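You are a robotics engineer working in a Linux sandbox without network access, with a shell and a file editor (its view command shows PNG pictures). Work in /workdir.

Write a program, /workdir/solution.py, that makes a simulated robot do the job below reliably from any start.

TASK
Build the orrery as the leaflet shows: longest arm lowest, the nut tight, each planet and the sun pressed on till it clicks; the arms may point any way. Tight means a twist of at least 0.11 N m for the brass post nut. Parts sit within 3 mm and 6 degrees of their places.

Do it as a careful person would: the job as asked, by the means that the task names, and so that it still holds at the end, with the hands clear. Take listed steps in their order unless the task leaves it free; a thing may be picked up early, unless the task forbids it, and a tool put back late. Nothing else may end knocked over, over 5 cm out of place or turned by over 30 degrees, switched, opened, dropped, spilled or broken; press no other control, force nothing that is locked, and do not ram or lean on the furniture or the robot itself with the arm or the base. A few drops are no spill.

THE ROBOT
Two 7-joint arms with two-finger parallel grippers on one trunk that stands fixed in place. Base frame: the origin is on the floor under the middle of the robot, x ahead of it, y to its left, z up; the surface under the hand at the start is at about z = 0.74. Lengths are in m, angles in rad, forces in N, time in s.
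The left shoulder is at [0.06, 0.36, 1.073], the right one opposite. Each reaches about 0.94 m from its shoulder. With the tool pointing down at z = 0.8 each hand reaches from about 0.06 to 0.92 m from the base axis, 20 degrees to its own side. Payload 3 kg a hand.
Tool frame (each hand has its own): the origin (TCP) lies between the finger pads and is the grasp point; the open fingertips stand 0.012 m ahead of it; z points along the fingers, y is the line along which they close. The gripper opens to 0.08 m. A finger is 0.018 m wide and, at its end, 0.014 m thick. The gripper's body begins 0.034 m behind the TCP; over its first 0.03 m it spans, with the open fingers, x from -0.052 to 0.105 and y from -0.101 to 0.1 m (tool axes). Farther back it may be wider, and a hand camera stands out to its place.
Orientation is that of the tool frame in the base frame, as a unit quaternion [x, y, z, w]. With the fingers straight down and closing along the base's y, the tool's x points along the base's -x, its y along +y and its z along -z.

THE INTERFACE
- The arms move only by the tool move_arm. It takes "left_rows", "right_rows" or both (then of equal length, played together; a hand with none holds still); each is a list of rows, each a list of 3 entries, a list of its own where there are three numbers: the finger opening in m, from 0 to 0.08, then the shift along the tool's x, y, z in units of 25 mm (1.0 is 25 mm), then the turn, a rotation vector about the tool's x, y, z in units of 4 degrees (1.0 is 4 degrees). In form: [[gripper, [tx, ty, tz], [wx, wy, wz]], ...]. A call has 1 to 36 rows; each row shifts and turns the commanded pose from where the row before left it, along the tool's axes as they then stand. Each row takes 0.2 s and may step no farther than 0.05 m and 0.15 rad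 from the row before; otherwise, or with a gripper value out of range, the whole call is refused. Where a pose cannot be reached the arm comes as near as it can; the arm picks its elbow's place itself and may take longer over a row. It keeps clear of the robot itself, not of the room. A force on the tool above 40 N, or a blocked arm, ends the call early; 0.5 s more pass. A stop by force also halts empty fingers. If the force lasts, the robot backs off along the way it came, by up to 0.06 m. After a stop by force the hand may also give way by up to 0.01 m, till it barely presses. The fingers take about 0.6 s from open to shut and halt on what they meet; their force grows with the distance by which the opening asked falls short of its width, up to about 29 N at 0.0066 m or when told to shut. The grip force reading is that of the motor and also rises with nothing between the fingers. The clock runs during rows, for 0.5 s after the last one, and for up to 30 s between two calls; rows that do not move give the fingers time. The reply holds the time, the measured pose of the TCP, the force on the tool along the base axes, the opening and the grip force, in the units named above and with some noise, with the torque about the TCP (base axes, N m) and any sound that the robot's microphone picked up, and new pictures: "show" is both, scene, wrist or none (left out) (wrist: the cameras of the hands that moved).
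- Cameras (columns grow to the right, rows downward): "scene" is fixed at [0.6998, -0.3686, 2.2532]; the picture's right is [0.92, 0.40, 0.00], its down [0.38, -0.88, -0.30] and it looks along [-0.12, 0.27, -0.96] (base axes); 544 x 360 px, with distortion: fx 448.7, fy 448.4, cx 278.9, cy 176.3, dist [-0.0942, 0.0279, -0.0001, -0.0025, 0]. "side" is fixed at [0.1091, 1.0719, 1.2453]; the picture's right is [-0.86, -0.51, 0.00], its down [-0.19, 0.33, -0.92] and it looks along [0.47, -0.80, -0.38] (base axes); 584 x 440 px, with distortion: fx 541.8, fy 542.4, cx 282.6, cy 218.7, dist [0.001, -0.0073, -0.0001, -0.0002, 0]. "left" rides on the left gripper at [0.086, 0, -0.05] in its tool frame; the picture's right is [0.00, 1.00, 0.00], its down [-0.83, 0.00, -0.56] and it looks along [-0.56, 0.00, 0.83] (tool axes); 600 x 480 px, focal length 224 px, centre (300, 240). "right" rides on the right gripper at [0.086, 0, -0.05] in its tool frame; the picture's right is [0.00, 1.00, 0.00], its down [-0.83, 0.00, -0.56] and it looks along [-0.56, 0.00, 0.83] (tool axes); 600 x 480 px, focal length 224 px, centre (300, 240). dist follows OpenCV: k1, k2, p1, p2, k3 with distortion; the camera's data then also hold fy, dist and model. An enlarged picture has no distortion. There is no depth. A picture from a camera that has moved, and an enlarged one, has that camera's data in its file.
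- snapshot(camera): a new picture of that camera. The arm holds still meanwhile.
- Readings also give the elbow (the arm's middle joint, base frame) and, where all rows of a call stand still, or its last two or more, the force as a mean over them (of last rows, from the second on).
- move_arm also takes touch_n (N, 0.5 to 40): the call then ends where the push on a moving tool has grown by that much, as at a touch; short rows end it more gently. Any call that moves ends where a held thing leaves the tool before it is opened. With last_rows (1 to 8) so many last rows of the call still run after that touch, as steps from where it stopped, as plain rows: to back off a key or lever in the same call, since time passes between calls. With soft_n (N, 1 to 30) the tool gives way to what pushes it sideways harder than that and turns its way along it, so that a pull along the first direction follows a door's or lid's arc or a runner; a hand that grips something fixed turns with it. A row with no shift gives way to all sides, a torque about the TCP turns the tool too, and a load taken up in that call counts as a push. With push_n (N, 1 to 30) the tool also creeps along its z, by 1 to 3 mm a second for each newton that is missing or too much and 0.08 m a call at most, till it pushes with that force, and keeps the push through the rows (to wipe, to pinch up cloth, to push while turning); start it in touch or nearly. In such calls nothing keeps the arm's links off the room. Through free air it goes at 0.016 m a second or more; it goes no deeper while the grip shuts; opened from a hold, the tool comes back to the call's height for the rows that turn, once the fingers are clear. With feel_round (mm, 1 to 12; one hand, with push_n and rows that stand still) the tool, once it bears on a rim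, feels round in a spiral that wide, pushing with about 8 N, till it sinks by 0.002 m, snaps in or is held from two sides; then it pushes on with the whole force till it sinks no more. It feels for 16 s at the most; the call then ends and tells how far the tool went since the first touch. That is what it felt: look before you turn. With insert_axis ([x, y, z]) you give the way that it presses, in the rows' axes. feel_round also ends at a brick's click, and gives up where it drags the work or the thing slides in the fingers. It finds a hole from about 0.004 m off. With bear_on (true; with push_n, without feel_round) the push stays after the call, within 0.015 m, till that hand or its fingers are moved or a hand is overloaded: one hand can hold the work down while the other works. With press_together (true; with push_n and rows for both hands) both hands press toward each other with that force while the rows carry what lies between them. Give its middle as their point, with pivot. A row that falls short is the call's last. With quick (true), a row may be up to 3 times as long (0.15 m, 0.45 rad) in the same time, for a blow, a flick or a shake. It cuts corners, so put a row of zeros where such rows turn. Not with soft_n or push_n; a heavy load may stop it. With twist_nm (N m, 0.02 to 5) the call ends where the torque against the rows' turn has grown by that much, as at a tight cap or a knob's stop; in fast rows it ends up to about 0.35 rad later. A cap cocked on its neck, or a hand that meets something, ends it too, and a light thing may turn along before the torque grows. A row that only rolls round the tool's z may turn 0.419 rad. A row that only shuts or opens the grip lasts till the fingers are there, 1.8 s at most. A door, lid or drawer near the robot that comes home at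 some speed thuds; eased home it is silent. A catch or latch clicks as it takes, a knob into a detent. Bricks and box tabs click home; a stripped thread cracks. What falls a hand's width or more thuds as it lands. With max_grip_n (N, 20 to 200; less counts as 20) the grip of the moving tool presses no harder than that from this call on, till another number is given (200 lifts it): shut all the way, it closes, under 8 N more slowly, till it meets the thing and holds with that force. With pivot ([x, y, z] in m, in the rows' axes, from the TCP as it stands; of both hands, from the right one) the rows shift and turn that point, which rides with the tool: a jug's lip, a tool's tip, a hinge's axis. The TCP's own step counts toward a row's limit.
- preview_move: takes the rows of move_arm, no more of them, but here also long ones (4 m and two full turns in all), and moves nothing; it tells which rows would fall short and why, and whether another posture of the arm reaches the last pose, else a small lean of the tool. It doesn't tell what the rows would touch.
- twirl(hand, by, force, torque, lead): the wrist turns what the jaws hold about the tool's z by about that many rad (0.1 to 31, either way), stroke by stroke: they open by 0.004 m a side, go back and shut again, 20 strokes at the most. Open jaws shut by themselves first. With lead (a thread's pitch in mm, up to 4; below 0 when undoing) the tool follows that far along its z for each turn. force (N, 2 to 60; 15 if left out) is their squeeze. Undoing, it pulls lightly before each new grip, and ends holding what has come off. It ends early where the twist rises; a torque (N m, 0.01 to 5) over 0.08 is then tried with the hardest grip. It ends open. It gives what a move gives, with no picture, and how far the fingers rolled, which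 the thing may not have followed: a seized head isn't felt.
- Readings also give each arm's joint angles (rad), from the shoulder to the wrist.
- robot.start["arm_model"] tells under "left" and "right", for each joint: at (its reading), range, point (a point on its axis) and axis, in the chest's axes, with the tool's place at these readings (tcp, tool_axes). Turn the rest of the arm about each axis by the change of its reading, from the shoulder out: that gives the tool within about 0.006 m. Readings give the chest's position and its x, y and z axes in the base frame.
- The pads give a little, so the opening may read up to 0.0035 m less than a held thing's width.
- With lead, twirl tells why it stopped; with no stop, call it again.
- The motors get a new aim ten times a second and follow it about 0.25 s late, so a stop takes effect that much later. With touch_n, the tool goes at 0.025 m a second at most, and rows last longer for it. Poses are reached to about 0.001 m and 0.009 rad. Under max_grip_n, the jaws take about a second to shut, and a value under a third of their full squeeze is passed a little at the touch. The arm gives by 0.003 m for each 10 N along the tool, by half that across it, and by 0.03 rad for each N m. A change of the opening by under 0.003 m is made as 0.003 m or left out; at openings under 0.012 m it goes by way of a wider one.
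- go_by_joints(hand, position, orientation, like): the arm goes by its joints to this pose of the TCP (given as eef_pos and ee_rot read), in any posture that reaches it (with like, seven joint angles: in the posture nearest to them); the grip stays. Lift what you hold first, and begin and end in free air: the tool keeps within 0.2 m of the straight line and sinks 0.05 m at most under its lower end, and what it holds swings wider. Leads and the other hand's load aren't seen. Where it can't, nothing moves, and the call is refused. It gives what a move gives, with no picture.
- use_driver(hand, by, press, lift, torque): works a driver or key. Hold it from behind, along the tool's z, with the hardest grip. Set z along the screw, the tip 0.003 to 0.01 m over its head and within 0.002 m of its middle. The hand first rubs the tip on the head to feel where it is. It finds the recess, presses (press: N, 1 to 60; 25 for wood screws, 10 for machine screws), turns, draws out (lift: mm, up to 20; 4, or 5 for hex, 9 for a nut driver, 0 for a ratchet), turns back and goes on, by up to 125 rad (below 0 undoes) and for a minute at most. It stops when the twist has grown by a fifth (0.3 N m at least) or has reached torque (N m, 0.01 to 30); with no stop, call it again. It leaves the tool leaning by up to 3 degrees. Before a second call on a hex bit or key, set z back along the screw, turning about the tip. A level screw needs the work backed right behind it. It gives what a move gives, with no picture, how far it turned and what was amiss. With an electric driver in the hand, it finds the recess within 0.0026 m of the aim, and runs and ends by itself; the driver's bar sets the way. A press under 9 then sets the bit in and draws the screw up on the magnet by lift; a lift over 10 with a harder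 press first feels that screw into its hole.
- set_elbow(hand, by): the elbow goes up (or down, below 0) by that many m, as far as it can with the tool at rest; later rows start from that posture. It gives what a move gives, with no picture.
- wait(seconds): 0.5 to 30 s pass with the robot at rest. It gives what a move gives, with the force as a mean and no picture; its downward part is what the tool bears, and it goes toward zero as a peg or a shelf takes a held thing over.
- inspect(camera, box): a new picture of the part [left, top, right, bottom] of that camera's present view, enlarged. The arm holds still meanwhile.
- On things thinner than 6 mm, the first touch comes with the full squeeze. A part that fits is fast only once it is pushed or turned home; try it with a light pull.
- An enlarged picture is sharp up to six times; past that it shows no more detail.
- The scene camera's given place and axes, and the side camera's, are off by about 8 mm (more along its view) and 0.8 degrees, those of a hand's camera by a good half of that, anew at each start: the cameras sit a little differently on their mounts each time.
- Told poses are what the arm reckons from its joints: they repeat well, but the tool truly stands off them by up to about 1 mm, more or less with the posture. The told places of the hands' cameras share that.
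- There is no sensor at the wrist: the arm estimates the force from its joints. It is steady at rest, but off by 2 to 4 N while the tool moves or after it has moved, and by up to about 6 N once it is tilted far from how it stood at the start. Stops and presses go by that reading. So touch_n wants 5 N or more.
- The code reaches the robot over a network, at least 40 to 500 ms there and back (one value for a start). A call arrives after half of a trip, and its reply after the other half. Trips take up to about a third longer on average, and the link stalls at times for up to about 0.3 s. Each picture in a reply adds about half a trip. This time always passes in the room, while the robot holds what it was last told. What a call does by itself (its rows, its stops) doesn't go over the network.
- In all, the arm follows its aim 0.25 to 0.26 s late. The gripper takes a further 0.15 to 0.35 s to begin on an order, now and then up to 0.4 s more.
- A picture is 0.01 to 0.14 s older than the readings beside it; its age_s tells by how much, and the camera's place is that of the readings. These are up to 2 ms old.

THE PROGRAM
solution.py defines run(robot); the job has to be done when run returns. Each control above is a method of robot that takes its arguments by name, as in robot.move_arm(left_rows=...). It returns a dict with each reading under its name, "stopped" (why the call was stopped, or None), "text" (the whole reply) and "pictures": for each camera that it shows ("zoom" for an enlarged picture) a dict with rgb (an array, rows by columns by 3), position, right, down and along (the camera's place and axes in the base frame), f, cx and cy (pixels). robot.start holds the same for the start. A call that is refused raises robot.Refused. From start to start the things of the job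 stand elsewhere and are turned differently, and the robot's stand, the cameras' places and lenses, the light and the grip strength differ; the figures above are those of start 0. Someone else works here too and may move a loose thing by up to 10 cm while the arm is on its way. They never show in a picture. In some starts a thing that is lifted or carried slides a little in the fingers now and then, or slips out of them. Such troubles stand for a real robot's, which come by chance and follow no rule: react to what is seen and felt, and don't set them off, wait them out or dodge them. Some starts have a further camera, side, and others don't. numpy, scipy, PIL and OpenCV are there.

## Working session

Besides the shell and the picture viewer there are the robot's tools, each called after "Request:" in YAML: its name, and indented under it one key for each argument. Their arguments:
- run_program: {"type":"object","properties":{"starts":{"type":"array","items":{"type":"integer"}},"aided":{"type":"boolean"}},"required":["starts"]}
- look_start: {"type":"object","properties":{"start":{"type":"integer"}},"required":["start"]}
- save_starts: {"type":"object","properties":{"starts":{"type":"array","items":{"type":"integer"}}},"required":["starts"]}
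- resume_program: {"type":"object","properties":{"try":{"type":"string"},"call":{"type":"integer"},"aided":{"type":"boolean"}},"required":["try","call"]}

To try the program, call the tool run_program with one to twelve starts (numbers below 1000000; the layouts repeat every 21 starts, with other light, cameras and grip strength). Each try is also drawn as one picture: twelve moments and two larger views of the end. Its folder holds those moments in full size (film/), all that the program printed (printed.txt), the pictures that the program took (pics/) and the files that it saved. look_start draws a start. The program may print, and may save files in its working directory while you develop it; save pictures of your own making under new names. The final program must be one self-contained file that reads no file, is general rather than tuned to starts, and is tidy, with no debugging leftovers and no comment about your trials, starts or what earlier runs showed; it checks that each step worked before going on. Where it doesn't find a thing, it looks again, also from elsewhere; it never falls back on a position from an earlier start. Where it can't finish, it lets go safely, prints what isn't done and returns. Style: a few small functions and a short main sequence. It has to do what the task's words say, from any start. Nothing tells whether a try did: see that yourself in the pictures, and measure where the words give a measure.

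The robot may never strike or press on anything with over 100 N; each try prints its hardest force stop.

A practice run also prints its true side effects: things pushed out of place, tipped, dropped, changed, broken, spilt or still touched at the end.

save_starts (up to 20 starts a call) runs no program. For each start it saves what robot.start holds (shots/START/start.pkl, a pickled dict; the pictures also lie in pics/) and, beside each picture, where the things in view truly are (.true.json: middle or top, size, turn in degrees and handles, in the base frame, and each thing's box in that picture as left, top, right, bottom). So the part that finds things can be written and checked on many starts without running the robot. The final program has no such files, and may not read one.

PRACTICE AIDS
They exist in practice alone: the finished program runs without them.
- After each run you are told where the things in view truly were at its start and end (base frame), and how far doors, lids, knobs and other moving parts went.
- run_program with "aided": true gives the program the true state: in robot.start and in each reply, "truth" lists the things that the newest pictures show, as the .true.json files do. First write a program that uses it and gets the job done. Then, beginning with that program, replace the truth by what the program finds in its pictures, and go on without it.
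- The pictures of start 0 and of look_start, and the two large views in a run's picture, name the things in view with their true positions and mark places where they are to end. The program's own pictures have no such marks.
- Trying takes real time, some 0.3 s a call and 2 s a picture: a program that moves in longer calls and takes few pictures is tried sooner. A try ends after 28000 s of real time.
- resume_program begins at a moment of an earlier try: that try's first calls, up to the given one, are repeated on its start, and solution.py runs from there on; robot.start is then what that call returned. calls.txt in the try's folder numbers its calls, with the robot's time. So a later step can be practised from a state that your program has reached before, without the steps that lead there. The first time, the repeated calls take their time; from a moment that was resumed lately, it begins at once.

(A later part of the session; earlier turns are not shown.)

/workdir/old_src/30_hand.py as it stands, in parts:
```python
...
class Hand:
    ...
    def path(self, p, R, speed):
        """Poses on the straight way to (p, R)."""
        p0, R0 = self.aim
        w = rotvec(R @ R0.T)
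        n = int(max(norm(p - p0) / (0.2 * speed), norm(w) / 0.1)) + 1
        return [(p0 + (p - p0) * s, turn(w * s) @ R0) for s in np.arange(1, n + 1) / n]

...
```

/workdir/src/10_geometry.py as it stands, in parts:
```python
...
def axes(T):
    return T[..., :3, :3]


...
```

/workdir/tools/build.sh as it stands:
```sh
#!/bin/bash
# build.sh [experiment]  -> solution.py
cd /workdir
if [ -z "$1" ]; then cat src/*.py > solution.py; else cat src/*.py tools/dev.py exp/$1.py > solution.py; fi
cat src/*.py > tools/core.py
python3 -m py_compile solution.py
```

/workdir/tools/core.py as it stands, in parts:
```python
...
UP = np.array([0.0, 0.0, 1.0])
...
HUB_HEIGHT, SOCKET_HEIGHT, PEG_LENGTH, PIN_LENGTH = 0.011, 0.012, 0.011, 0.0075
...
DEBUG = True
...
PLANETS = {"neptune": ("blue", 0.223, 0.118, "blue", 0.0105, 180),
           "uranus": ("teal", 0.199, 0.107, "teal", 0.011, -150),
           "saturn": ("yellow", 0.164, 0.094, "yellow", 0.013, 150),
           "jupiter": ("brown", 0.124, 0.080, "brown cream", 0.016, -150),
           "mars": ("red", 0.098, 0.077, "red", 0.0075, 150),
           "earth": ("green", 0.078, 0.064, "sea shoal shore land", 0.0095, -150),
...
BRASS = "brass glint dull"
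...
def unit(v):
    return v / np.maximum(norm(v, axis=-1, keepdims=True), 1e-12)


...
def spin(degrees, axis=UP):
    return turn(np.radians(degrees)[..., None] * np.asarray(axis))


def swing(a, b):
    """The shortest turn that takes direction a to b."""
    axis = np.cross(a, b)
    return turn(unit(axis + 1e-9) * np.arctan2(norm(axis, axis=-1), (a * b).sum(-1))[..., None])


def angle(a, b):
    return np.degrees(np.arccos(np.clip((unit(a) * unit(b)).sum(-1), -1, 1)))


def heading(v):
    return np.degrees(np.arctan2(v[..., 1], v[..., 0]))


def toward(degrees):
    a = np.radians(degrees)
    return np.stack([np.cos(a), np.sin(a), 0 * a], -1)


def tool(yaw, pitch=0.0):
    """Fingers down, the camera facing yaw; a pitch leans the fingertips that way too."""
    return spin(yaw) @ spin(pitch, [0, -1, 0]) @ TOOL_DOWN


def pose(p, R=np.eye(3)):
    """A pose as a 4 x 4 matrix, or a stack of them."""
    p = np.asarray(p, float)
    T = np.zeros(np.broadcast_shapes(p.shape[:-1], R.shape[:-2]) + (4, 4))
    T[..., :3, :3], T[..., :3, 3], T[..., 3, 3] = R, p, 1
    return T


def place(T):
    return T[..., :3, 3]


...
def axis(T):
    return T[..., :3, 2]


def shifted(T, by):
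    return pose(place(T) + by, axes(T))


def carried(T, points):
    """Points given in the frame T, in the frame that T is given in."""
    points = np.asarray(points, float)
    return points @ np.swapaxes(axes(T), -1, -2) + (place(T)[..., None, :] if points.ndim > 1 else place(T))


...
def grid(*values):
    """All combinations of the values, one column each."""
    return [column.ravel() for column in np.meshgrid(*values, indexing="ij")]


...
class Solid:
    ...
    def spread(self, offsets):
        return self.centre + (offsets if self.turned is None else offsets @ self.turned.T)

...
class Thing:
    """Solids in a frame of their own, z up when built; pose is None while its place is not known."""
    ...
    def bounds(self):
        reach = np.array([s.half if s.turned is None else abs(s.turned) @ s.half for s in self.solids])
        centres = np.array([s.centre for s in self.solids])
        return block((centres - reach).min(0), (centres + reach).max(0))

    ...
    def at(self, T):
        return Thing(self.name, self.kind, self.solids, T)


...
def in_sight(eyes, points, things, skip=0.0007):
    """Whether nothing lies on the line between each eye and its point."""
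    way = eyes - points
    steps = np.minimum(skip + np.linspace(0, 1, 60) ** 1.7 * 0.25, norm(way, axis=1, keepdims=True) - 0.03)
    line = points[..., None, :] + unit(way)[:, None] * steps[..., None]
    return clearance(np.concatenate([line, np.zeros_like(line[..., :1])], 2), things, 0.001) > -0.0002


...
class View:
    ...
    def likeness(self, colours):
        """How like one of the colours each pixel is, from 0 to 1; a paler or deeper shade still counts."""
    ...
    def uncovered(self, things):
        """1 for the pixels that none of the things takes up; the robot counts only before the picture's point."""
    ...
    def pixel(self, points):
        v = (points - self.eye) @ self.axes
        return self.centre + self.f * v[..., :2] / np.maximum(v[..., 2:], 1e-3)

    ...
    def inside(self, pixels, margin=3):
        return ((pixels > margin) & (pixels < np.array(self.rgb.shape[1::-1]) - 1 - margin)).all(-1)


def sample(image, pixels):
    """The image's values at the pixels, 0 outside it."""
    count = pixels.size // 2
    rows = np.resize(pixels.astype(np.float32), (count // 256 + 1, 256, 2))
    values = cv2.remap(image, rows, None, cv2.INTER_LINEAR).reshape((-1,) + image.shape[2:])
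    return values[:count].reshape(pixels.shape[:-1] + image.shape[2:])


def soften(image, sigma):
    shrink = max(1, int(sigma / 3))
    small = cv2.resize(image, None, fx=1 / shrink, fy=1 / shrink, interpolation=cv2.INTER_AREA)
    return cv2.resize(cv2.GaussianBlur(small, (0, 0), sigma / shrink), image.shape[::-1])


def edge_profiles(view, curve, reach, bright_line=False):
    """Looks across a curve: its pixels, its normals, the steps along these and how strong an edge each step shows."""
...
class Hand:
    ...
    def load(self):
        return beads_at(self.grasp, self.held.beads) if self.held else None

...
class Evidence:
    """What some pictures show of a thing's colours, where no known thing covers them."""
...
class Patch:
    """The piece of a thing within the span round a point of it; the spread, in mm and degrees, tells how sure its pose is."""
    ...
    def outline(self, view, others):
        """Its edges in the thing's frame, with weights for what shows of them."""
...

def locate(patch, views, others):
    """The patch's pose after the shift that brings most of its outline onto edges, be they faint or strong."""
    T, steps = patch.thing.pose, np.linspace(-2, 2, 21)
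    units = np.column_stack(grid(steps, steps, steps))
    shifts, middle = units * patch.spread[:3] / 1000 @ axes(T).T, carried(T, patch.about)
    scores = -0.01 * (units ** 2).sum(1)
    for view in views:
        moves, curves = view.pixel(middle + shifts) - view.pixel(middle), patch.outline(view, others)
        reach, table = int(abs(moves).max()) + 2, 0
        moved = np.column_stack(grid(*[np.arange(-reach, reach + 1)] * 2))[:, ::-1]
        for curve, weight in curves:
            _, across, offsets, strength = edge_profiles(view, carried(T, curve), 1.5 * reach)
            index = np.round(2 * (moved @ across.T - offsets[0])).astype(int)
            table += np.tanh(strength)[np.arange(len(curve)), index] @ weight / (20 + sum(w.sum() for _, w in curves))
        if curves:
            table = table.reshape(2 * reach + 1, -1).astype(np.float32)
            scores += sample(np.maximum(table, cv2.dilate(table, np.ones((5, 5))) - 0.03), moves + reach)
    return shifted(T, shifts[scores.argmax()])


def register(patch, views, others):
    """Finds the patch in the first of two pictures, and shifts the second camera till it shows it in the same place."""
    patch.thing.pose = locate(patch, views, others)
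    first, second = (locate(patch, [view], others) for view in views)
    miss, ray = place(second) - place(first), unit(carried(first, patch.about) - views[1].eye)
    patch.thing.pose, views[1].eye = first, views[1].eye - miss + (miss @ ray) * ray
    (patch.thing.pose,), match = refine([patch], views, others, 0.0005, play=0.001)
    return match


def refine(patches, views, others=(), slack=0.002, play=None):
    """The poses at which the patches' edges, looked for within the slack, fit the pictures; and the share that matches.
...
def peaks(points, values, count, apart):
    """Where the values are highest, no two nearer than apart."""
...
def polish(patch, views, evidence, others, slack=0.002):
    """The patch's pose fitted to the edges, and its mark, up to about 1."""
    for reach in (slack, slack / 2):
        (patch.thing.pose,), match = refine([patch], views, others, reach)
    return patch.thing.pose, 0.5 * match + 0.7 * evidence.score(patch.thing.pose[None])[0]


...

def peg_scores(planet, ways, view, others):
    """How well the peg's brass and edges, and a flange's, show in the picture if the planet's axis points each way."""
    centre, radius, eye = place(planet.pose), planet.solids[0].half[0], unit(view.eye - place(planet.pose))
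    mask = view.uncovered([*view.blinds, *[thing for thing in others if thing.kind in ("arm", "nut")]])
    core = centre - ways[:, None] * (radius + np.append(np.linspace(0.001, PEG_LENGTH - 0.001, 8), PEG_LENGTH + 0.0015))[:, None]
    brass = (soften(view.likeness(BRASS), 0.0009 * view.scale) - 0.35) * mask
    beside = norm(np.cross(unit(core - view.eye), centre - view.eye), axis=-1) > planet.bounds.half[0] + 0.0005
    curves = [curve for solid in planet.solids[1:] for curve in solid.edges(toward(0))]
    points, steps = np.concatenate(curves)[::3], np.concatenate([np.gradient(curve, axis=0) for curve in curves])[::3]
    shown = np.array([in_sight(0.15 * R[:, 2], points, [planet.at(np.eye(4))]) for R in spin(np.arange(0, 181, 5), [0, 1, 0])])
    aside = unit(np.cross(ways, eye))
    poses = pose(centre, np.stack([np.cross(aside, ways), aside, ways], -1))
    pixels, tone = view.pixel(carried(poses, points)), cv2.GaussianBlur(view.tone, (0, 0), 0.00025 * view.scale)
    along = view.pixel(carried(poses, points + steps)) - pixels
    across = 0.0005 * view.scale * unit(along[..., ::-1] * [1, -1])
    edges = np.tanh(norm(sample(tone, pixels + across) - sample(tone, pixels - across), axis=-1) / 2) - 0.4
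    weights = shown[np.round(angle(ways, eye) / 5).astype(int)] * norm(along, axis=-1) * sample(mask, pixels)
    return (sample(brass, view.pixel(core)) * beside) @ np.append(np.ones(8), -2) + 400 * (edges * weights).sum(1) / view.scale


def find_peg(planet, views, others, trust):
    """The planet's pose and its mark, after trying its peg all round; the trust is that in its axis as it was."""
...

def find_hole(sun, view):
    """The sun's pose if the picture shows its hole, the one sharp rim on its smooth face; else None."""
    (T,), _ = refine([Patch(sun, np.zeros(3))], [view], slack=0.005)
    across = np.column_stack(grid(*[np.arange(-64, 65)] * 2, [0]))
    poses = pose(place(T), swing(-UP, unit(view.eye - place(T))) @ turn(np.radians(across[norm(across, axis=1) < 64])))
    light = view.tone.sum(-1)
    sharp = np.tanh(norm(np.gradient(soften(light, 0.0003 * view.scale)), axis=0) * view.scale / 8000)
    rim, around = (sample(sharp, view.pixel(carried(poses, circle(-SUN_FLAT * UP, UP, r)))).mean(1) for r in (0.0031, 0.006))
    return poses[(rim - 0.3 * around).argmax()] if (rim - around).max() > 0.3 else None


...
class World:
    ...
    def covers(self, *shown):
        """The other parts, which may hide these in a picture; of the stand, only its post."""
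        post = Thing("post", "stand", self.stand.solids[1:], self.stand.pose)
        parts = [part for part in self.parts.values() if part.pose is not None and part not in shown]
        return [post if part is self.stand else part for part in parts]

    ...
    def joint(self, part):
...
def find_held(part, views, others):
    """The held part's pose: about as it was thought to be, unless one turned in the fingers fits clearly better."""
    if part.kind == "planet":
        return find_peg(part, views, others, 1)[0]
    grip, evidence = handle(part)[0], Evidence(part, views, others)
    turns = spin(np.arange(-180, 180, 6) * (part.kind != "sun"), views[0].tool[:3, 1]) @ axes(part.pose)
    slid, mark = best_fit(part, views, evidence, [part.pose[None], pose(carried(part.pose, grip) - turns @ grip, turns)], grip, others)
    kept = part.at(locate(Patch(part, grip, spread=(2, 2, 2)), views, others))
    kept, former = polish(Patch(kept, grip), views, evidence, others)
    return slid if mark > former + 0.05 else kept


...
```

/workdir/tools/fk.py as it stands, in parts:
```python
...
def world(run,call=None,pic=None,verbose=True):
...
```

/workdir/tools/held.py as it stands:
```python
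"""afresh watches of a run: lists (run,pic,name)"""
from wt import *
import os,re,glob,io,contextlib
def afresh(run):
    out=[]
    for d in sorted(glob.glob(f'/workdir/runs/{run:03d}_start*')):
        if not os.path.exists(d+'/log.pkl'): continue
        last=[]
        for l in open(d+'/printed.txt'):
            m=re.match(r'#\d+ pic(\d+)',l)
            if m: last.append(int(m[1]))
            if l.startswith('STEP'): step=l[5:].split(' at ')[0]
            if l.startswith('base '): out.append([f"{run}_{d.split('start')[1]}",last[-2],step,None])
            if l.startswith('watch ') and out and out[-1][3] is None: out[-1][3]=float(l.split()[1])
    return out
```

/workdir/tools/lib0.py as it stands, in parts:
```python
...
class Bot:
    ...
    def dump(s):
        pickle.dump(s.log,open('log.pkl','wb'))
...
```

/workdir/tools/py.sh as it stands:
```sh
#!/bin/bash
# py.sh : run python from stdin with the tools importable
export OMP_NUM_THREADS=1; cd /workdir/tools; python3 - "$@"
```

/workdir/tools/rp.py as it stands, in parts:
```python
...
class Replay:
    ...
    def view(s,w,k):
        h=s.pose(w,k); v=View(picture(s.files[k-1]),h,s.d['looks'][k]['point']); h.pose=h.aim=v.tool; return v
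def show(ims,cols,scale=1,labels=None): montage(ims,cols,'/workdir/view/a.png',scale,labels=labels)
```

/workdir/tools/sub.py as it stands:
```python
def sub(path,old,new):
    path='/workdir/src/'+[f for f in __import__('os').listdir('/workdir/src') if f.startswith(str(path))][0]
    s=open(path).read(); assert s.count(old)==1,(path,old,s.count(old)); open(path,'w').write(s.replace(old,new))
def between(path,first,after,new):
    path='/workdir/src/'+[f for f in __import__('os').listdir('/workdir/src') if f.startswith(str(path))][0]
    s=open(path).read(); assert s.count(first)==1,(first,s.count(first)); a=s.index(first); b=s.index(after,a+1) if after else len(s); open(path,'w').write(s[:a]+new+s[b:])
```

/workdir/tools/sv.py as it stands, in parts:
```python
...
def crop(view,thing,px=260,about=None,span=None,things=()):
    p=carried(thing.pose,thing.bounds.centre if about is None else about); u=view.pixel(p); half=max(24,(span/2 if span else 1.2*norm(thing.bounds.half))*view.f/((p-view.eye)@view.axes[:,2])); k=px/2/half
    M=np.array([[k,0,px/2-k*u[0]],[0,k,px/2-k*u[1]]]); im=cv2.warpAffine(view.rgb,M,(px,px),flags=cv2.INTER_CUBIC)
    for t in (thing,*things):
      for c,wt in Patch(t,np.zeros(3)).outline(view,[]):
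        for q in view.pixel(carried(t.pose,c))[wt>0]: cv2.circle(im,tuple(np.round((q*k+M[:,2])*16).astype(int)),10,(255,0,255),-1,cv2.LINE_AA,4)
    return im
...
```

```bash
cd /workdir; tools/build.sh; tools/py.sh <<'E'
from held import *
import core
def base(run,k):
    R=Replay(run); w=R.world(k); hand=[h for h in w.hands if h.held][0]; part=hand.held; joint=w.joint(part)
    views=[R.view(w,k),R.view(w,k+1)]; part.pose=views[0].tool@hand.grasp
    mouth=carried(joint.seat, joint.tip + joint.depth * UP); others=w.covers(part,joint.base)
    register(Patch(joint.base,mouth,0.06,np.array([2,2,2,2,2,.1])),views,others+[part])
    return w,hand,part,views,others+[joint.base]
for run,k in (('55_9',256),('55_13',322),('55_13',374)):
    w,hand,part,views,others=base(run,k)
    print(run,k,np.round(1000*place(hand.grasp),1),np.round(axis(hand.grasp),2),hand.width)
    b=Thing('b','ball',part.solids[:1],part.pose); T=locate(Patch(b,np.zeros(3),spread=(2.5,2.5,2.5)),views,others); print('ball',np.round(1000*place(inv(views[0].tool)@T),1))
    find_peg(part,views,others,1)
E
```

```text
55_9 256 [ 4.4 -0.6  4.2] [-0.34 -0.07 -0.94] 0.0164
ball [ 6.  -0.8  2.6]
    9.4 1 5 0.5 0.36 [ 4.5 -0.4  4.4] 5
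    6.9 2 7 0.5 0.36 [ 1.8 -0.3  5.4] 8
    5.6 -1 16 0.46 0.29 [ 4.7 -0.8 -1. ] 15
    4.8 -2 29 0.52 0.35 [ 9.8 -1.3 -0.6] 26
    4.2 2 60 0.5 0.34 [ 4.4 -1.   1.8] 61
    8.4 1 1 0.48 0.34 [ 6.3 -0.9  2.4] 4
55_13 322 [-0.2 -0.2  3.7] [-0.58 -0.12 -0.81] 0.0204
ball [ 0.8 -0.1  2.4]
    6.2 -2 2 0.74 0.45 [ 4.3 -0.2  0.1] 6
    6.0 0 26 0.76 0.42 [ 0.3 -0.1  2.7] 28
    5.5 -2 12 0.71 0.45 [ 4.3 -0.2  0. ] 9
    5.0 -2 14 0.72 0.45 [ 6.4 -0.4 -1.5] 5
    4.2 -3 38 0.62 0.43 [ 7.5  0.  -0.8] 35
    5.8 -2 1 0.66 0.42 [-0.9 -0.1  4. ] 1
55_13 374 [ 0.7 -3.2  1.4] [ 0.07 -0.56 -0.82] 0.0303
ball [-1.5 -3.7  4.6]
    1.1 1 100 0.38 0.27 [-2.8 -3.   5.3] 100
    0.9 1 96 0.49 0.32 [-1.2 -2.3  4.6] 99
    0.7 1 88 0.48 0.32 [-3.6 -2.9  6.7] 85
    0.6 1 75 0.5 0.36 [-3.4 -2.6  7. ] 75
    0.2 -3 42 0.44 0.31 [ 4.5 -2.8  0.8] 42
    -3.2 -3 1 0.47 0.34 [-1.3 -3.3  5.2] 3
```

```bash
cd /workdir && tools/py.sh <<'E'
from held import *
ims=[]
for run,k in (('55_9',256),('55_13',322),('55_13',374)):
    R=Replay(run); w=R.world(k); hand=[h for h in w.hands if h.held][0]; part=hand.held
    views=[R.view(w,k),R.view(w,k+1)]; part.pose=views[0].tool@hand.grasp
    for v in views:
        p=place(part.pose); u=v.pixel(p); half=0.026*v.f/((p-v.eye)@v.axes[:,2]); kk=200/half
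        ims.append(cv2.warpAffine(v.rgb,np.array([[kk,0,200-kk*u[0]],[0,kk,200-kk*u[1]]]),(400,400),flags=cv2.INTER_CUBIC))
        print(v.scale, norm(p-v.eye))
show([ims[i] for i in (0,2,4,1,3,5)],3)
E
```

```text
6017.301780765426 0.09833122621959413
5725.905380351536 0.10825133706207038
5464.560071651683 0.106509284495333
5012.330619338778 0.09486892603772656
4281.859133497503 0.10466542572638515
4107.025148771893 0.09452427941258394
```

View /workdir/view/a.png

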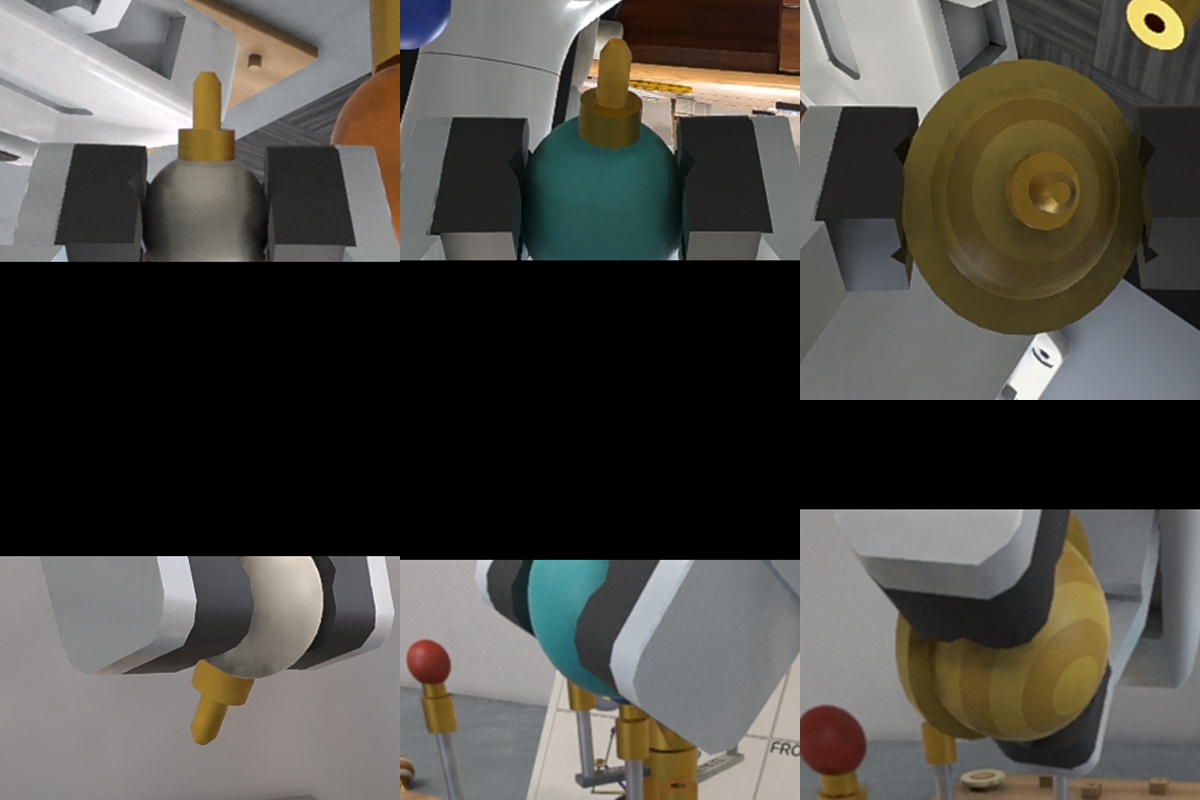

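```bash
cd /workdir && tools/py.sh <<'E'
from sub import *
between(45,'def locate(patch','def register(','''def best_shift(patch, views, others):
    """The patch's pose after the shift that brings most of its outline onto edges, be they faint or strong; and how much."""
    T, steps = patch.thing.pose, np.linspace(-2, 2, 21)
    units = np.column_stack(grid(steps, steps, steps))
    shifts, middle = units * patch.spread[:3] / 1000 @ axes(T).T, carried(T, patch.about)
    scores = -0.01 * (units ** 2).sum(1)
    for view in views:
        moves, curves = view.pixel(middle + shifts) - view.pixel(middle), patch.outline(view, others)
        reach, table = int(abs(moves).max()) + 2, 0
        moved = np.column_stack(grid(*[np.arange(-reach, reach + 1)] * 2))[:, ::-1]
        for curve, weight in curves:
            _, across, offsets, strength = edge_profiles(view, carried(T, curve), 1.5 * reach)
            index = np.round(2 * (moved @ across.T - offsets[0])).astype(int)
            table += np.tanh(strength)[np.arange(len(curve)), index] @ weight / (20 + sum(w.sum() for _, w in curves))
        if curves:
            table = table.reshape(2 * reach + 1, -1).astype(np.float32)
            scores += sample(np.maximum(table, cv2.dilate(table, np.ones((5, 5))) - 0.03), moves + reach)
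    return shifted(T, shifts[scores.argmax()]), scores.max()


def locate(patch, views, others, deep=0):
    """The patch's pose after its best shift, tried from that many steps to and fro along the first camera's ray."""
    ray, fits = unit(carried(patch.thing.pose, patch.about) - views[0].eye), []
    for step in range(-deep, deep + 1):
        moved = patch.thing.at(shifted(patch.thing.pose, 0.003 * step * ray))
        T, score = best_shift(replace(patch, thing=moved), views, others)
        fits.append((score - 0.015 * abs(step), T))
    return max(fits, key=lambda fit: fit[0])[1]


''')
between(45,'def peg_scores(','def find_hole(','''def edge_maps(view, mask):
    """How much of an edge each pixel shows across each of eight directions, the maps one below the other."""
    tone, pixels = cv2.GaussianBlur(view.tone, (0, 0), 0.00025 * view.scale), np.indices(mask.shape)[::-1].transpose(1, 2, 0)
    steps = 0.0005 * view.scale * toward(90 + 22.5 * np.arange(8))[:, :2]
    rises = [norm(sample(tone, pixels + step) - sample(tone, pixels - step), axis=-1) for step in steps]
    return np.vstack([(np.tanh(rise / 2) - 0.4) * mask * view.inside(pixels, 6) for rise in rises]).astype(np.float32)


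def peg_scores(planet, ways, shifts, view, others):
    """How well the planet's edges and its peg's brass show in the picture, for each shift and each way of its axis."""
    centre, radius, eye = place(planet.pose), planet.solids[0].half[0], unit(view.eye - place(planet.pose))
    mask = view.uncovered([*view.blinds, *[thing for thing in others if thing.kind in ("arm", "nut")]])
    brass, edges = (soften(view.likeness(BRASS), 0.0009 * view.scale) - 0.35) * mask, edge_maps(view, mask)
    curves = [curve for solid in planet.solids[1:] for curve in solid.edges(toward(0))]
    points, steps = np.concatenate(curves)[::3], np.concatenate([np.gradient(curve, axis=0) for curve in curves])[::3]
    shown = np.array([in_sight(0.15 * R[:, 2], points, [planet.at(np.eye(4))]) for R in spin(np.arange(0, 181, 5), [0, 1, 0])])
    aside = unit(np.cross(ways, eye))
    poses = pose(centre, np.stack([np.cross(aside, ways), aside, ways], -1))
    pixels = view.pixel(carried(poses, points))
    along = view.pixel(carried(poses, points + steps)) - pixels
    weights = 400 / view.scale * shown[np.round(angle(ways, eye) / 5).astype(int)] * norm(along, axis=-1) * view.inside(pixels)
    pixels[..., 1] += len(mask) * (np.round(heading(along) / 22.5) % 8)
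    core = centre - ways[:, None] * (radius + np.append(np.linspace(0.001, PEG_LENGTH - 0.001, 8), PEG_LENGTH + 0.0015))[:, None]
    beside = norm(np.cross(unit(core - view.eye), centre - view.eye), axis=-1) > planet.bounds.half[0] + 0.0005
    core, shares = view.pixel(core), beside * np.append(np.ones(8), -2)
    return np.array([(sample(brass, core + move) * shares).sum(1) + (sample(edges, pixels + move) * weights).sum(1)
                     for move in view.pixel(centre + shifts) - view.pixel(centre)])


def find_peg(planet, views, others, shifts, held):
    """The planet's pose and its mark, after trying its peg all round at each of the shifts; if held, in the first view."""
    k, evidence, fits = np.arange(4000)[:, None], Evidence(planet, views, others), []
    ways = toward(137.508 * k[:, 0]) * np.sqrt(1 - (k / 2000 - 1) ** 2) + (k / 2000 - 1) * UP
    doubts = np.interp(angle(ways, axis(planet.pose)), [0, 5, 30, 180], [0, 0.05, 0.6, 1])
    scores = sum(peg_scores(planet, ways, shifts, view, others) for view in views[:1 if held else None]) - doubts
    scores -= 0.1 * (norm(shifts, axis=1, keepdims=True) / 0.002) ** 2
    for k in peaks(ways, scores.max(0) - scores.min(), 5, 0.15) + [doubts.argmin()]:
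        T = pose(place(planet.pose) + shifts[scores[:, k].argmax()], swing(axis(planet.pose), ways[k]) @ axes(planet.pose))
        patch = Patch(planet.at(T), np.zeros(3))
        patch.thing.pose = locate(replace(patch, spread=(1, 1, 1)), views, others, 3 * held)
        T, mark = polish(patch, views, evidence, others, 0.001)
        fits.append((mark - 0.02 * doubts[k], T, mark))
        DEBUG and print("   ", round(scores[:, k].max(), 1), np.round(1000*shifts[scores[:, k].argmax()] @ views[0].axes,1), round(angle(ways[k], axis(planet.pose))), round(mark, 2), round(0.7 * evidence.score(T[None])[0], 2), np.round(1000 * place(inv(views[0].tool) @ T), 1), round(angle(axis(T), axis(planet.pose))))
    return max(fits, key=lambda fit: fit[0])[1:]


''')
sub(70,'''        return find_peg(part, views, others, 1)[0]
''','''        shifts = np.column_stack(grid(np.arange(-2, 2.1, 0.8), np.arange(-6.4, 6.5, 0.8), [0])) @ views[0].axes.T / 1000
        middle = shifted(part.pose, -place(inv(views[0].tool) @ part.pose)[1] * views[0].tool[:3, 1])
        return find_peg(part.at(middle), views, others, shifts, True)[0]
''')
E
tools/build.sh; cat > tools/pg.py <<'E'
from held import *
import core,time
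def base(run,k):
    R=Replay(run); w=R.world(k); hand=[h for h in w.hands if h.held][0]; part=hand.held; joint=w.joint(part)
    views=[R.view(w,k),R.view(w,k+1)]; part.pose=views[0].tool@hand.grasp
    mouth=carried(joint.seat, joint.tip + joint.depth * UP); others=w.covers(part,joint.base)
    register(Patch(joint.base,mouth,0.06,np.array([2,2,2,2,2,.1])),views,others+[part])
    return w,hand,part,views,others+[joint.base]
E
tools/py.sh <<'E'
from pg import *
ims=[]
for run,k in (('55_9',256),('55_13',322),('55_13',374),('55_13',304)):
    w,hand,part,views,others=base(run,k); t=time.time()
    print(run,k,np.round(1000*place(hand.grasp),1),np.round(axis(hand.grasp),2),hand.width)
    part.pose=find_held(part,views,others); print(time.time()-t)
    ims+=[crop(v,part,310,about=-0.005*UP,span=0.055) for v in views]
show(ims,4)
E
```

```text
55_9 256 [ 4.4 -0.6  4.2] [-0.34 -0.07 -0.94] 0.0164
    8.0 [-0.4  3.2  0. ] 20 0.64 0.36 [-3.3 -0.1  7.3] 27
    7.4 [-0.4  3.2  0. ] 10 0.63 0.36 [-3.3 -0.1  7.3] 27
    7.2 [-0.4  3.2  0. ] 32 0.62 0.36 [-3.3 -0.1  7.3] 27
    6.1 [-2.   3.2  0. ] 27 0.62 0.36 [-3.3 -0.   7.2] 27
    6.1 [2.  3.2 0. ] 18 0.63 0.36 [-3.3 -0.1  7.3] 27
    5.1 [-1.2  1.6  0. ] 1 0.5 0.35 [ 4.7 -0.7  2.3] 5
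2.514768600463867
55_13 322 [-0.2 -0.2  3.7] [-0.58 -0.12 -0.81] 0.0204
    7.0 [ 0.4 -0.  -0. ] 31 0.74 0.42 [ 0.4 -0.2  2.6] 28
    6.5 [0.4 1.6 0. ] 19 0.71 0.42 [ 0. -0.  2.] 21
    6.4 [ 0.4 -2.4 -0. ] 44 0.58 0.4 [ 0.6 -0.1  2.7] 43
    6.1 [ 0.4 -0.  -0. ] 6 0.68 0.44 [ 0.9 -0.2  2.8] 7
    6.1 [ 0.4 -0.  -0. ] 4 0.65 0.43 [-0.6  0.9  4.9] 5
    5.8 [-0.4 -0.   0. ] 1 0.7 0.45 [ 1.4 -0.3  2.5] 3
2.5814099311828613
55_13 374 [ 0.7 -3.2  1.4] [ 0.07 -0.56 -0.82] 0.0303
    7.2 [-0.4 -2.4 -0. ] 67 0.41 0.23 [ 5.  -0.6  1.4] 67
    6.7 [ 0.4 -2.4  0. ] 76 0.41 0.23 [4.8 0.4 1.3] 71
    6.4 [-0.4 -1.6  0. ] 57 0.44 0.24 [ 3.9 -0.9  1.5] 56
    6.4 [ 0.4 -1.6  0. ] 65 0.43 0.23 [3.8 0.5 1.3] 67
    6.3 [-0.4 -1.6  0. ] 57 0.41 0.22 [3.9 0.1 0.9] 58
    -0.1 [-1.2 -0.  -0. ] 1 0.47 0.34 [-1.2 -1.   3.8] 3
3.591447353363037
55_13 304 [0.  0.  2.6] [-0.6  -0.01 -0.8 ] 0.0204
    7.3 [ 0.4 -0.8  0. ] 28 0.71 0.41 [-0.2 -0.   3.4] 27
    6.8 [-0.4 -0.   0. ] 20 0.67 0.41 [-0.2 -0.4  2.8] 23
    6.6 [-1.2 -2.4  0. ] 37 0.66 0.41 [ 0.5 -0.5  3.9] 33
    6.2 [ 0.4  0.8 -0. ] 12 0.61 0.4 [-1.2 -0.3  2. ] 11
    5.7 [-1.2 -1.6  0. ] 11 0.63 0.4 [-3.  -0.9  6.8] 9
    5.2 [ 1.2 -0.8 -0. ] 1 0.63 0.43 [0.3 0.5 4.1] 3
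2.525285005569458
```

View /workdir/view/a.png

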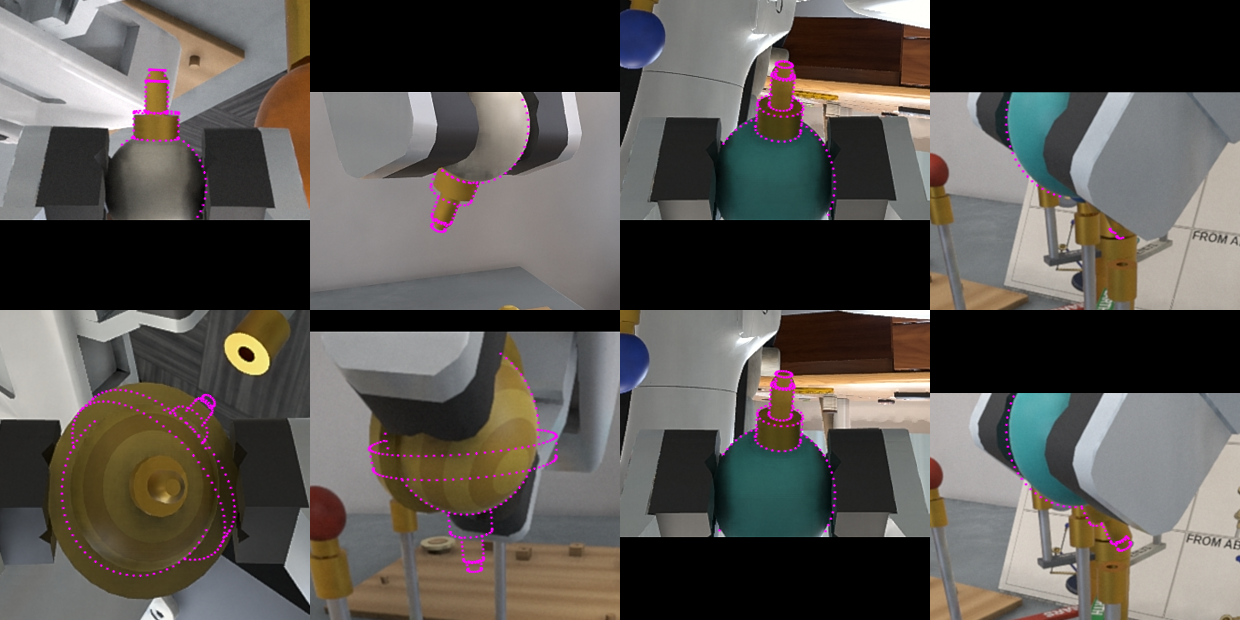

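```bash
cd /workdir && tools/py.sh <<'E'
from sub import *
sub(45,'fits.append((mark - 0.02 * doubts[k], T, mark))','fits.append((mark + 0.02 * scores[:, k].max(), T, mark))')
E
tools/build.sh; cat > /tmp/pa.py <<'E'
import sys; sys.path.insert(0,'/workdir/tools')
from pg import *
import core,pickle; core.DEBUG=False
L=[a for a in afresh(55) if a[2] in PLANETS]; half=int(sys.argv[1]); out=[]
for run,k,name,old in L[half::2]:
    try: w,hand,part,views,others=base(run,k)
    except Exception as e: print(run,k,'ERR',repr(e)); continue
    T0=part.pose; part.pose=find_held(part,views,others)
    (T,),m=refine([Patch(part,np.zeros(3))],views,others,0.0005)
    out.append((run,k,name,old,m,angle(axis(T0),axis(part.pose)),1000*place(inv(views[0].tool)@part.pose),[crop(v,part,200,about=-0.005*UP,span=0.05) for v in views]))
pickle.dump(out,open(f'/tmp/pa{half}.pkl','wb'))
E
cd tools; export OMP_NUM_THREADS=1; time (python3 /tmp/pa.py 0 & python3 /tmp/pa.py 1; wait); python3 - <<'E'
import pickle,numpy as np
from rp import *
o=sorted(pickle.load(open('/tmp/pa0.pkl','rb'))+pickle.load(open('/tmp/pa1.pkl','rb')),key=lambda r:r[4])
for r in o: print(r[0],r[1],r[2],r[3],'%.2f %.0f'%(r[4],r[5]),np.round(r[6],1))
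show([im for r in o[:12] for im in r[7]],6)
E
```

```text
55_13 374 saturn 0.55 0.40 56 [ 3.9 -0.9  1.5]
55_9 268 venus 0.72 0.48 1 [-4.1 -0.   8.4]
55_9 288 mercury 0.74 0.49 6 [-4.3 -0.2  6.9]
55_9 242 venus 0.67 0.51 18 [-2.4 -0.1  6.4]
55_12 303 saturn 0.69 0.52 1 [-2.4 -0.1  3.7]
55_8 205 mercury 0.79 0.54 1 [-7.  -0.1  8.8]
55_12 228 venus 0.78 0.54 7 [-3.4 -0.  11.5]
55_12 243 mercury 0.77 0.55 10 [-3.6  0.2  9.1]
55_8 233 uranus 0.79 0.55 21 [-0.5 -0.5  3.7]
55_9 256 venus 0.71 0.55 27 [-3.3 -0.1  7.3]
55_13 174 mars 0.78 0.56 3 [-4.9  0.3 11.3]
55_13 249 venus 0.79 0.56 27 [-1.2 -0.   5.9]
55_12 186 mars 0.77 0.56 13 [-4.2 -0.2  7.6]
55_9 232 venus 0.78 0.57 3 [-2.7 -0.1  6.6]
55_22 186 mars 0.79 0.58 1 [-5.9  0.   8.2]
55_13 253 venus 0.72 0.58 1 [-2.2 -0.   6.4]
55_9 210 earth 0.82 0.58 1 [-3.2 -0.   5.5]
55_5 239 earth 0.81 0.59 0 [-4.2 -0.1  6.3]
55_9 330 uranus 0.78 0.60 0 [-2.4  0.1  4.6]
55_13 304 uranus 0.76 0.60 27 [-0.2 -0.   3.4]
55_25 205 mars 0.83 0.60 2 [-4.3  0.   7.6]
55_13 236 earth 0.78 0.61 1 [-3.8 -0.1  5. ]
55_25 215 mars 0.8 0.61 1 [-4.4 -0.   7.6]
55_8 275 jupiter 0.85 0.61 8 [-0.7 -0.1  3.3]
55_8 191 venus 0.78 0.62 10 [-3.9 -0.2  6.3]
55_9 346 saturn 0.74 0.62 4 [0.3 0.  2.6]
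55_5 203 mars 0.84 0.62 5 [-4.9  0.   8.8]
55_8 155 mars 0.8 0.63 0 [-6.1  0.   8.7]
55_8 219 neptune 0.79 0.63 1 [-4.   0.1  6.5]
55_5 290 mercury 0.77 0.63 2 [-4.1  0.2  7.2]
55_9 186 mars 0.78 0.64 1 [-6.2  0.1  8.5]
55_13 348 uranus 0.8 0.64 0 [-2.6 -0.   5.2]
55_12 214 venus 0.75 0.64 1 [-3.2 -0.  11.8]
55_13 184 mars 0.77 0.64 0 [-5.6  0.2 11.9]
55_8 173 earth 0.84 0.64 1 [-5.1 -0.1  6.5]
55_25 229 mars 0.76 0.65 1 [-4.3  0.   9.7]
55_12 263 neptune 0.78 0.65 2 [-3.3 -0.1  4.9]
55_5 256 earth 0.82 0.66 3 [-4.7 -0.   6.8]
55_12 205 earth 0.83 0.66 3 [-5.5 -0.   5.7]
55_13 322 uranus 0.75 0.66 28 [ 0.4 -0.2  2.6]
55_5 274 venus 0.81 0.66 1 [ 1.8 -0.2  5.8]
55_13 220 earth 0.84 0.66 3 [-2.3 -0.1  5. ]
55_12 224 venus 0.73 0.66 0 [-3.2 -0.  11.8]
55_12 321 jupiter 0.81 0.67 8 [-7.2 -0.1  8.5]
55_5 225 earth 0.82 0.67 4 [-4.  -0.2  6.2]
55_8 253 saturn 0.79 0.68 3 [0.6 0.  4.2]
55_13 268 mercury 0.74 0.68 3 [-5.2 -0.1  8.7]
55_13 282 neptune 0.8 0.68 2 [-1.4 -0.1 12.3]
55_5 310 neptune 0.84 0.68 0 [-4.4  0.1  4.2]
55_9 310 neptune 0.84 0.68 2 [-4.6 -0.1  6.3]
55_5 330 uranus 0.85 0.69 3 [-3.9 -0.1  5.6]
55_13 199 earth 0.73 0.70 2 [-3.3 -0.2 11. ]
55_8 269 jupiter 0.85 0.70 34 [-2.5 -0.2  3.3]
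55_13 230 earth 0.78 0.70 0 [-2.3 -0.1  4.9]
55_13 342 uranus 0.84 0.72 58 [-1.6  0.   3.1]
55_12 285 uranus 0.8 0.75 2 [-0.5 -0.  13.2]
55_5 342 saturn 0.88 0.75 1 [2.5 0.1 6.4]
55_9 366 jupiter 0.83 0.76 3 [-2.1 -0.   4.4]
55_13 209 earth 0.85 0.78 0 [-3.7 -0.2 11.2]
55_5 358 jupiter 0.87 0.79 1 [-4.  -0.1 12. ]
55_13 370 saturn 0.49 0.80 79 [-0.8 -0.4  4. ]
real	1m30.789s
user	2m57.960s
sys	0m1.041s
```

View /workdir/view/a.png

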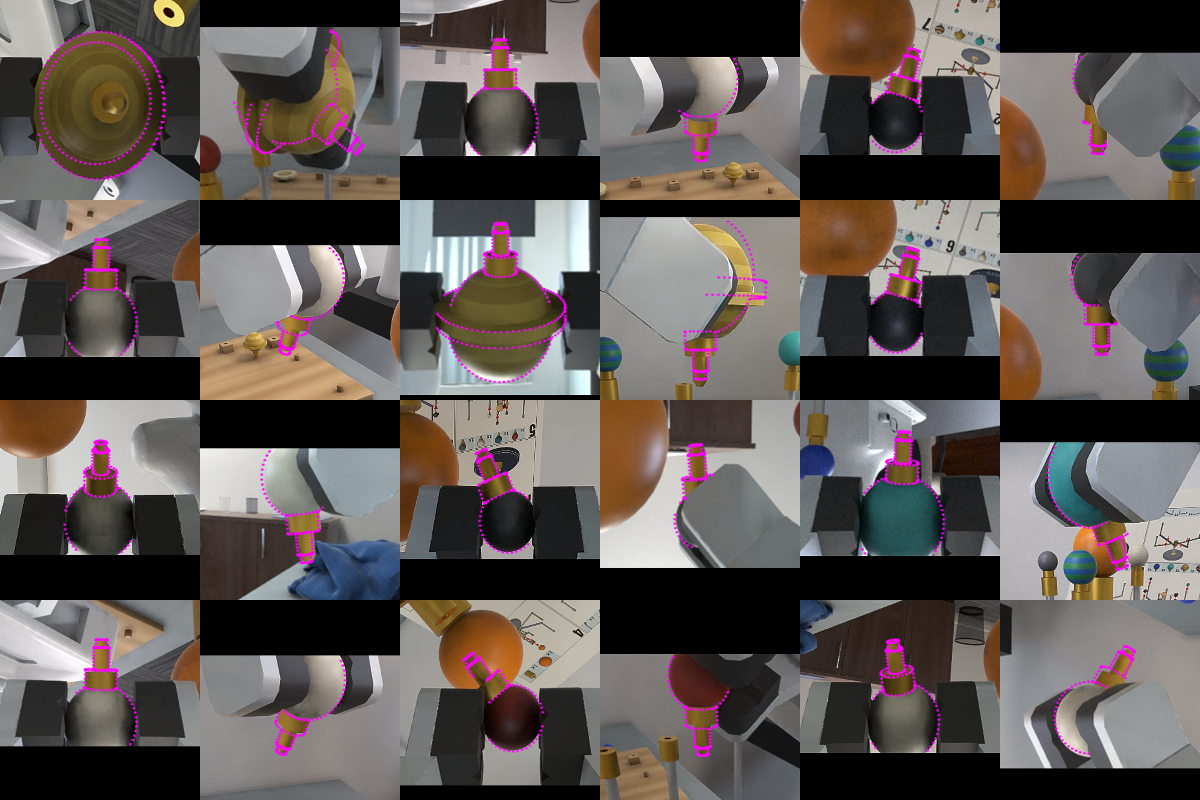

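```bash
cd /workdir && tools/py.sh <<'E'
from pg import *
import core
ims=[]
for run,k in (('55_12',303),('55_13',374)):
    w,hand,part,views,others=base(run,k); t=time.time()
    print(run,k,np.round(1000*place(hand.grasp),1),np.round(axis(hand.grasp),2),hand.width)
    part.pose=find_held(part,views,others)
    ray=unit(place(part.pose)-views[0].eye)
    for d in range(-3,4):
        p=Patch(part.at(shifted(part.pose,0.003*d*ray)),np.zeros(3),spread=(1,1,1))
        T,s=best_shift(p,views,others); print(d,'%.3f'%s,['%.3f'%best_shift(p,[v],others)[1] for v in views],np.round(1000*place(inv(views[0].tool)@T),1))
    ims+=[crop(v,part,500,about=-0.005*UP,span=0.055) for v in views]
show(ims,2)
E
```

```text
55_12 303 [-0.2  0.   2.1] [-0.8  0.  -0.6] 0.0306
    6.8 [ 0.4 -0.  -0. ] 1 0.59 0.33 [-2.4 -0.1  3.7] 1
    5.7 [-1.2 -0.8 -0. ] 11 0.51 0.31 [-1.  -0.8  4.5] 12
    5.2 [1.2 0.8 0. ] 9 0.44 0.3 [ 2.4  1.3 -0.5] 9
    5.0 [-2.   0.8  0. ] 10 0.5 0.32 [ 0.2 -1.5  1. ] 10
    4.8 [ 1.2 -0.8 -0. ] 18 0.5 0.3 [-1.4  0.7  4.1] 13
    6.8 [ 0.4 -0.  -0. ] 1 0.59 0.33 [-2.4 -0.1  3.7] 1
-3 0.706 ['0.487', '0.239'] [ 4.3 -0.1 -1.7]
-2 0.903 ['0.538', '0.376'] [2.3 0.  0.1]
-1 1.056 ['0.631', '0.495'] [-0.8  0.3  3.4]
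0 1.082 ['0.711', '0.471'] [-1.   0.5  3.5]
1 0.856 ['0.659', '0.242'] [-5.3  0.   5.8]
2 0.751 ['0.600', '0.199'] [-8.1 -0.4  6.9]
3 0.613 ['0.505', '0.128'] [-10.5   0.1   8.4]
55_13 374 [ 0.7 -3.2  1.4] [ 0.07 -0.56 -0.82] 0.0303
    7.2 [-0.4 -2.4 -0. ] 67 0.41 0.23 [ 5.  -0.6  1.4] 67
    6.7 [ 0.4 -2.4  0. ] 76 0.41 0.23 [4.8 0.4 1.3] 71
    6.4 [-0.4 -1.6  0. ] 57 0.44 0.24 [ 3.9 -0.9  1.5] 56
    6.4 [ 0.4 -1.6  0. ] 65 0.43 0.23 [3.8 0.5 1.3] 67
    6.3 [-0.4 -1.6  0. ] 57 0.41 0.22 [3.9 0.1 0.9] 58
    -0.1 [-1.2 -0.  -0. ] 1 0.47 0.34 [-1.2 -1.   3.8] 3
-3 0.579 ['0.399', '0.205'] [10.7 -1.6 -3.7]
-2 0.666 ['0.463', '0.260'] [ 8.3 -2.  -1.1]
-1 0.749 ['0.426', '0.363'] [ 6.  -1.4  0.1]
0 0.855 ['0.563', '0.331'] [ 3.9 -0.9  1.5]
1 0.725 ['0.392', '0.348'] [ 2.5 -0.3  2.7]
2 0.636 ['0.371', '0.307'] [-1.  -0.2  3.8]
3 0.553 ['0.321', '0.232'] [-4.7 -0.1  7.8]
```

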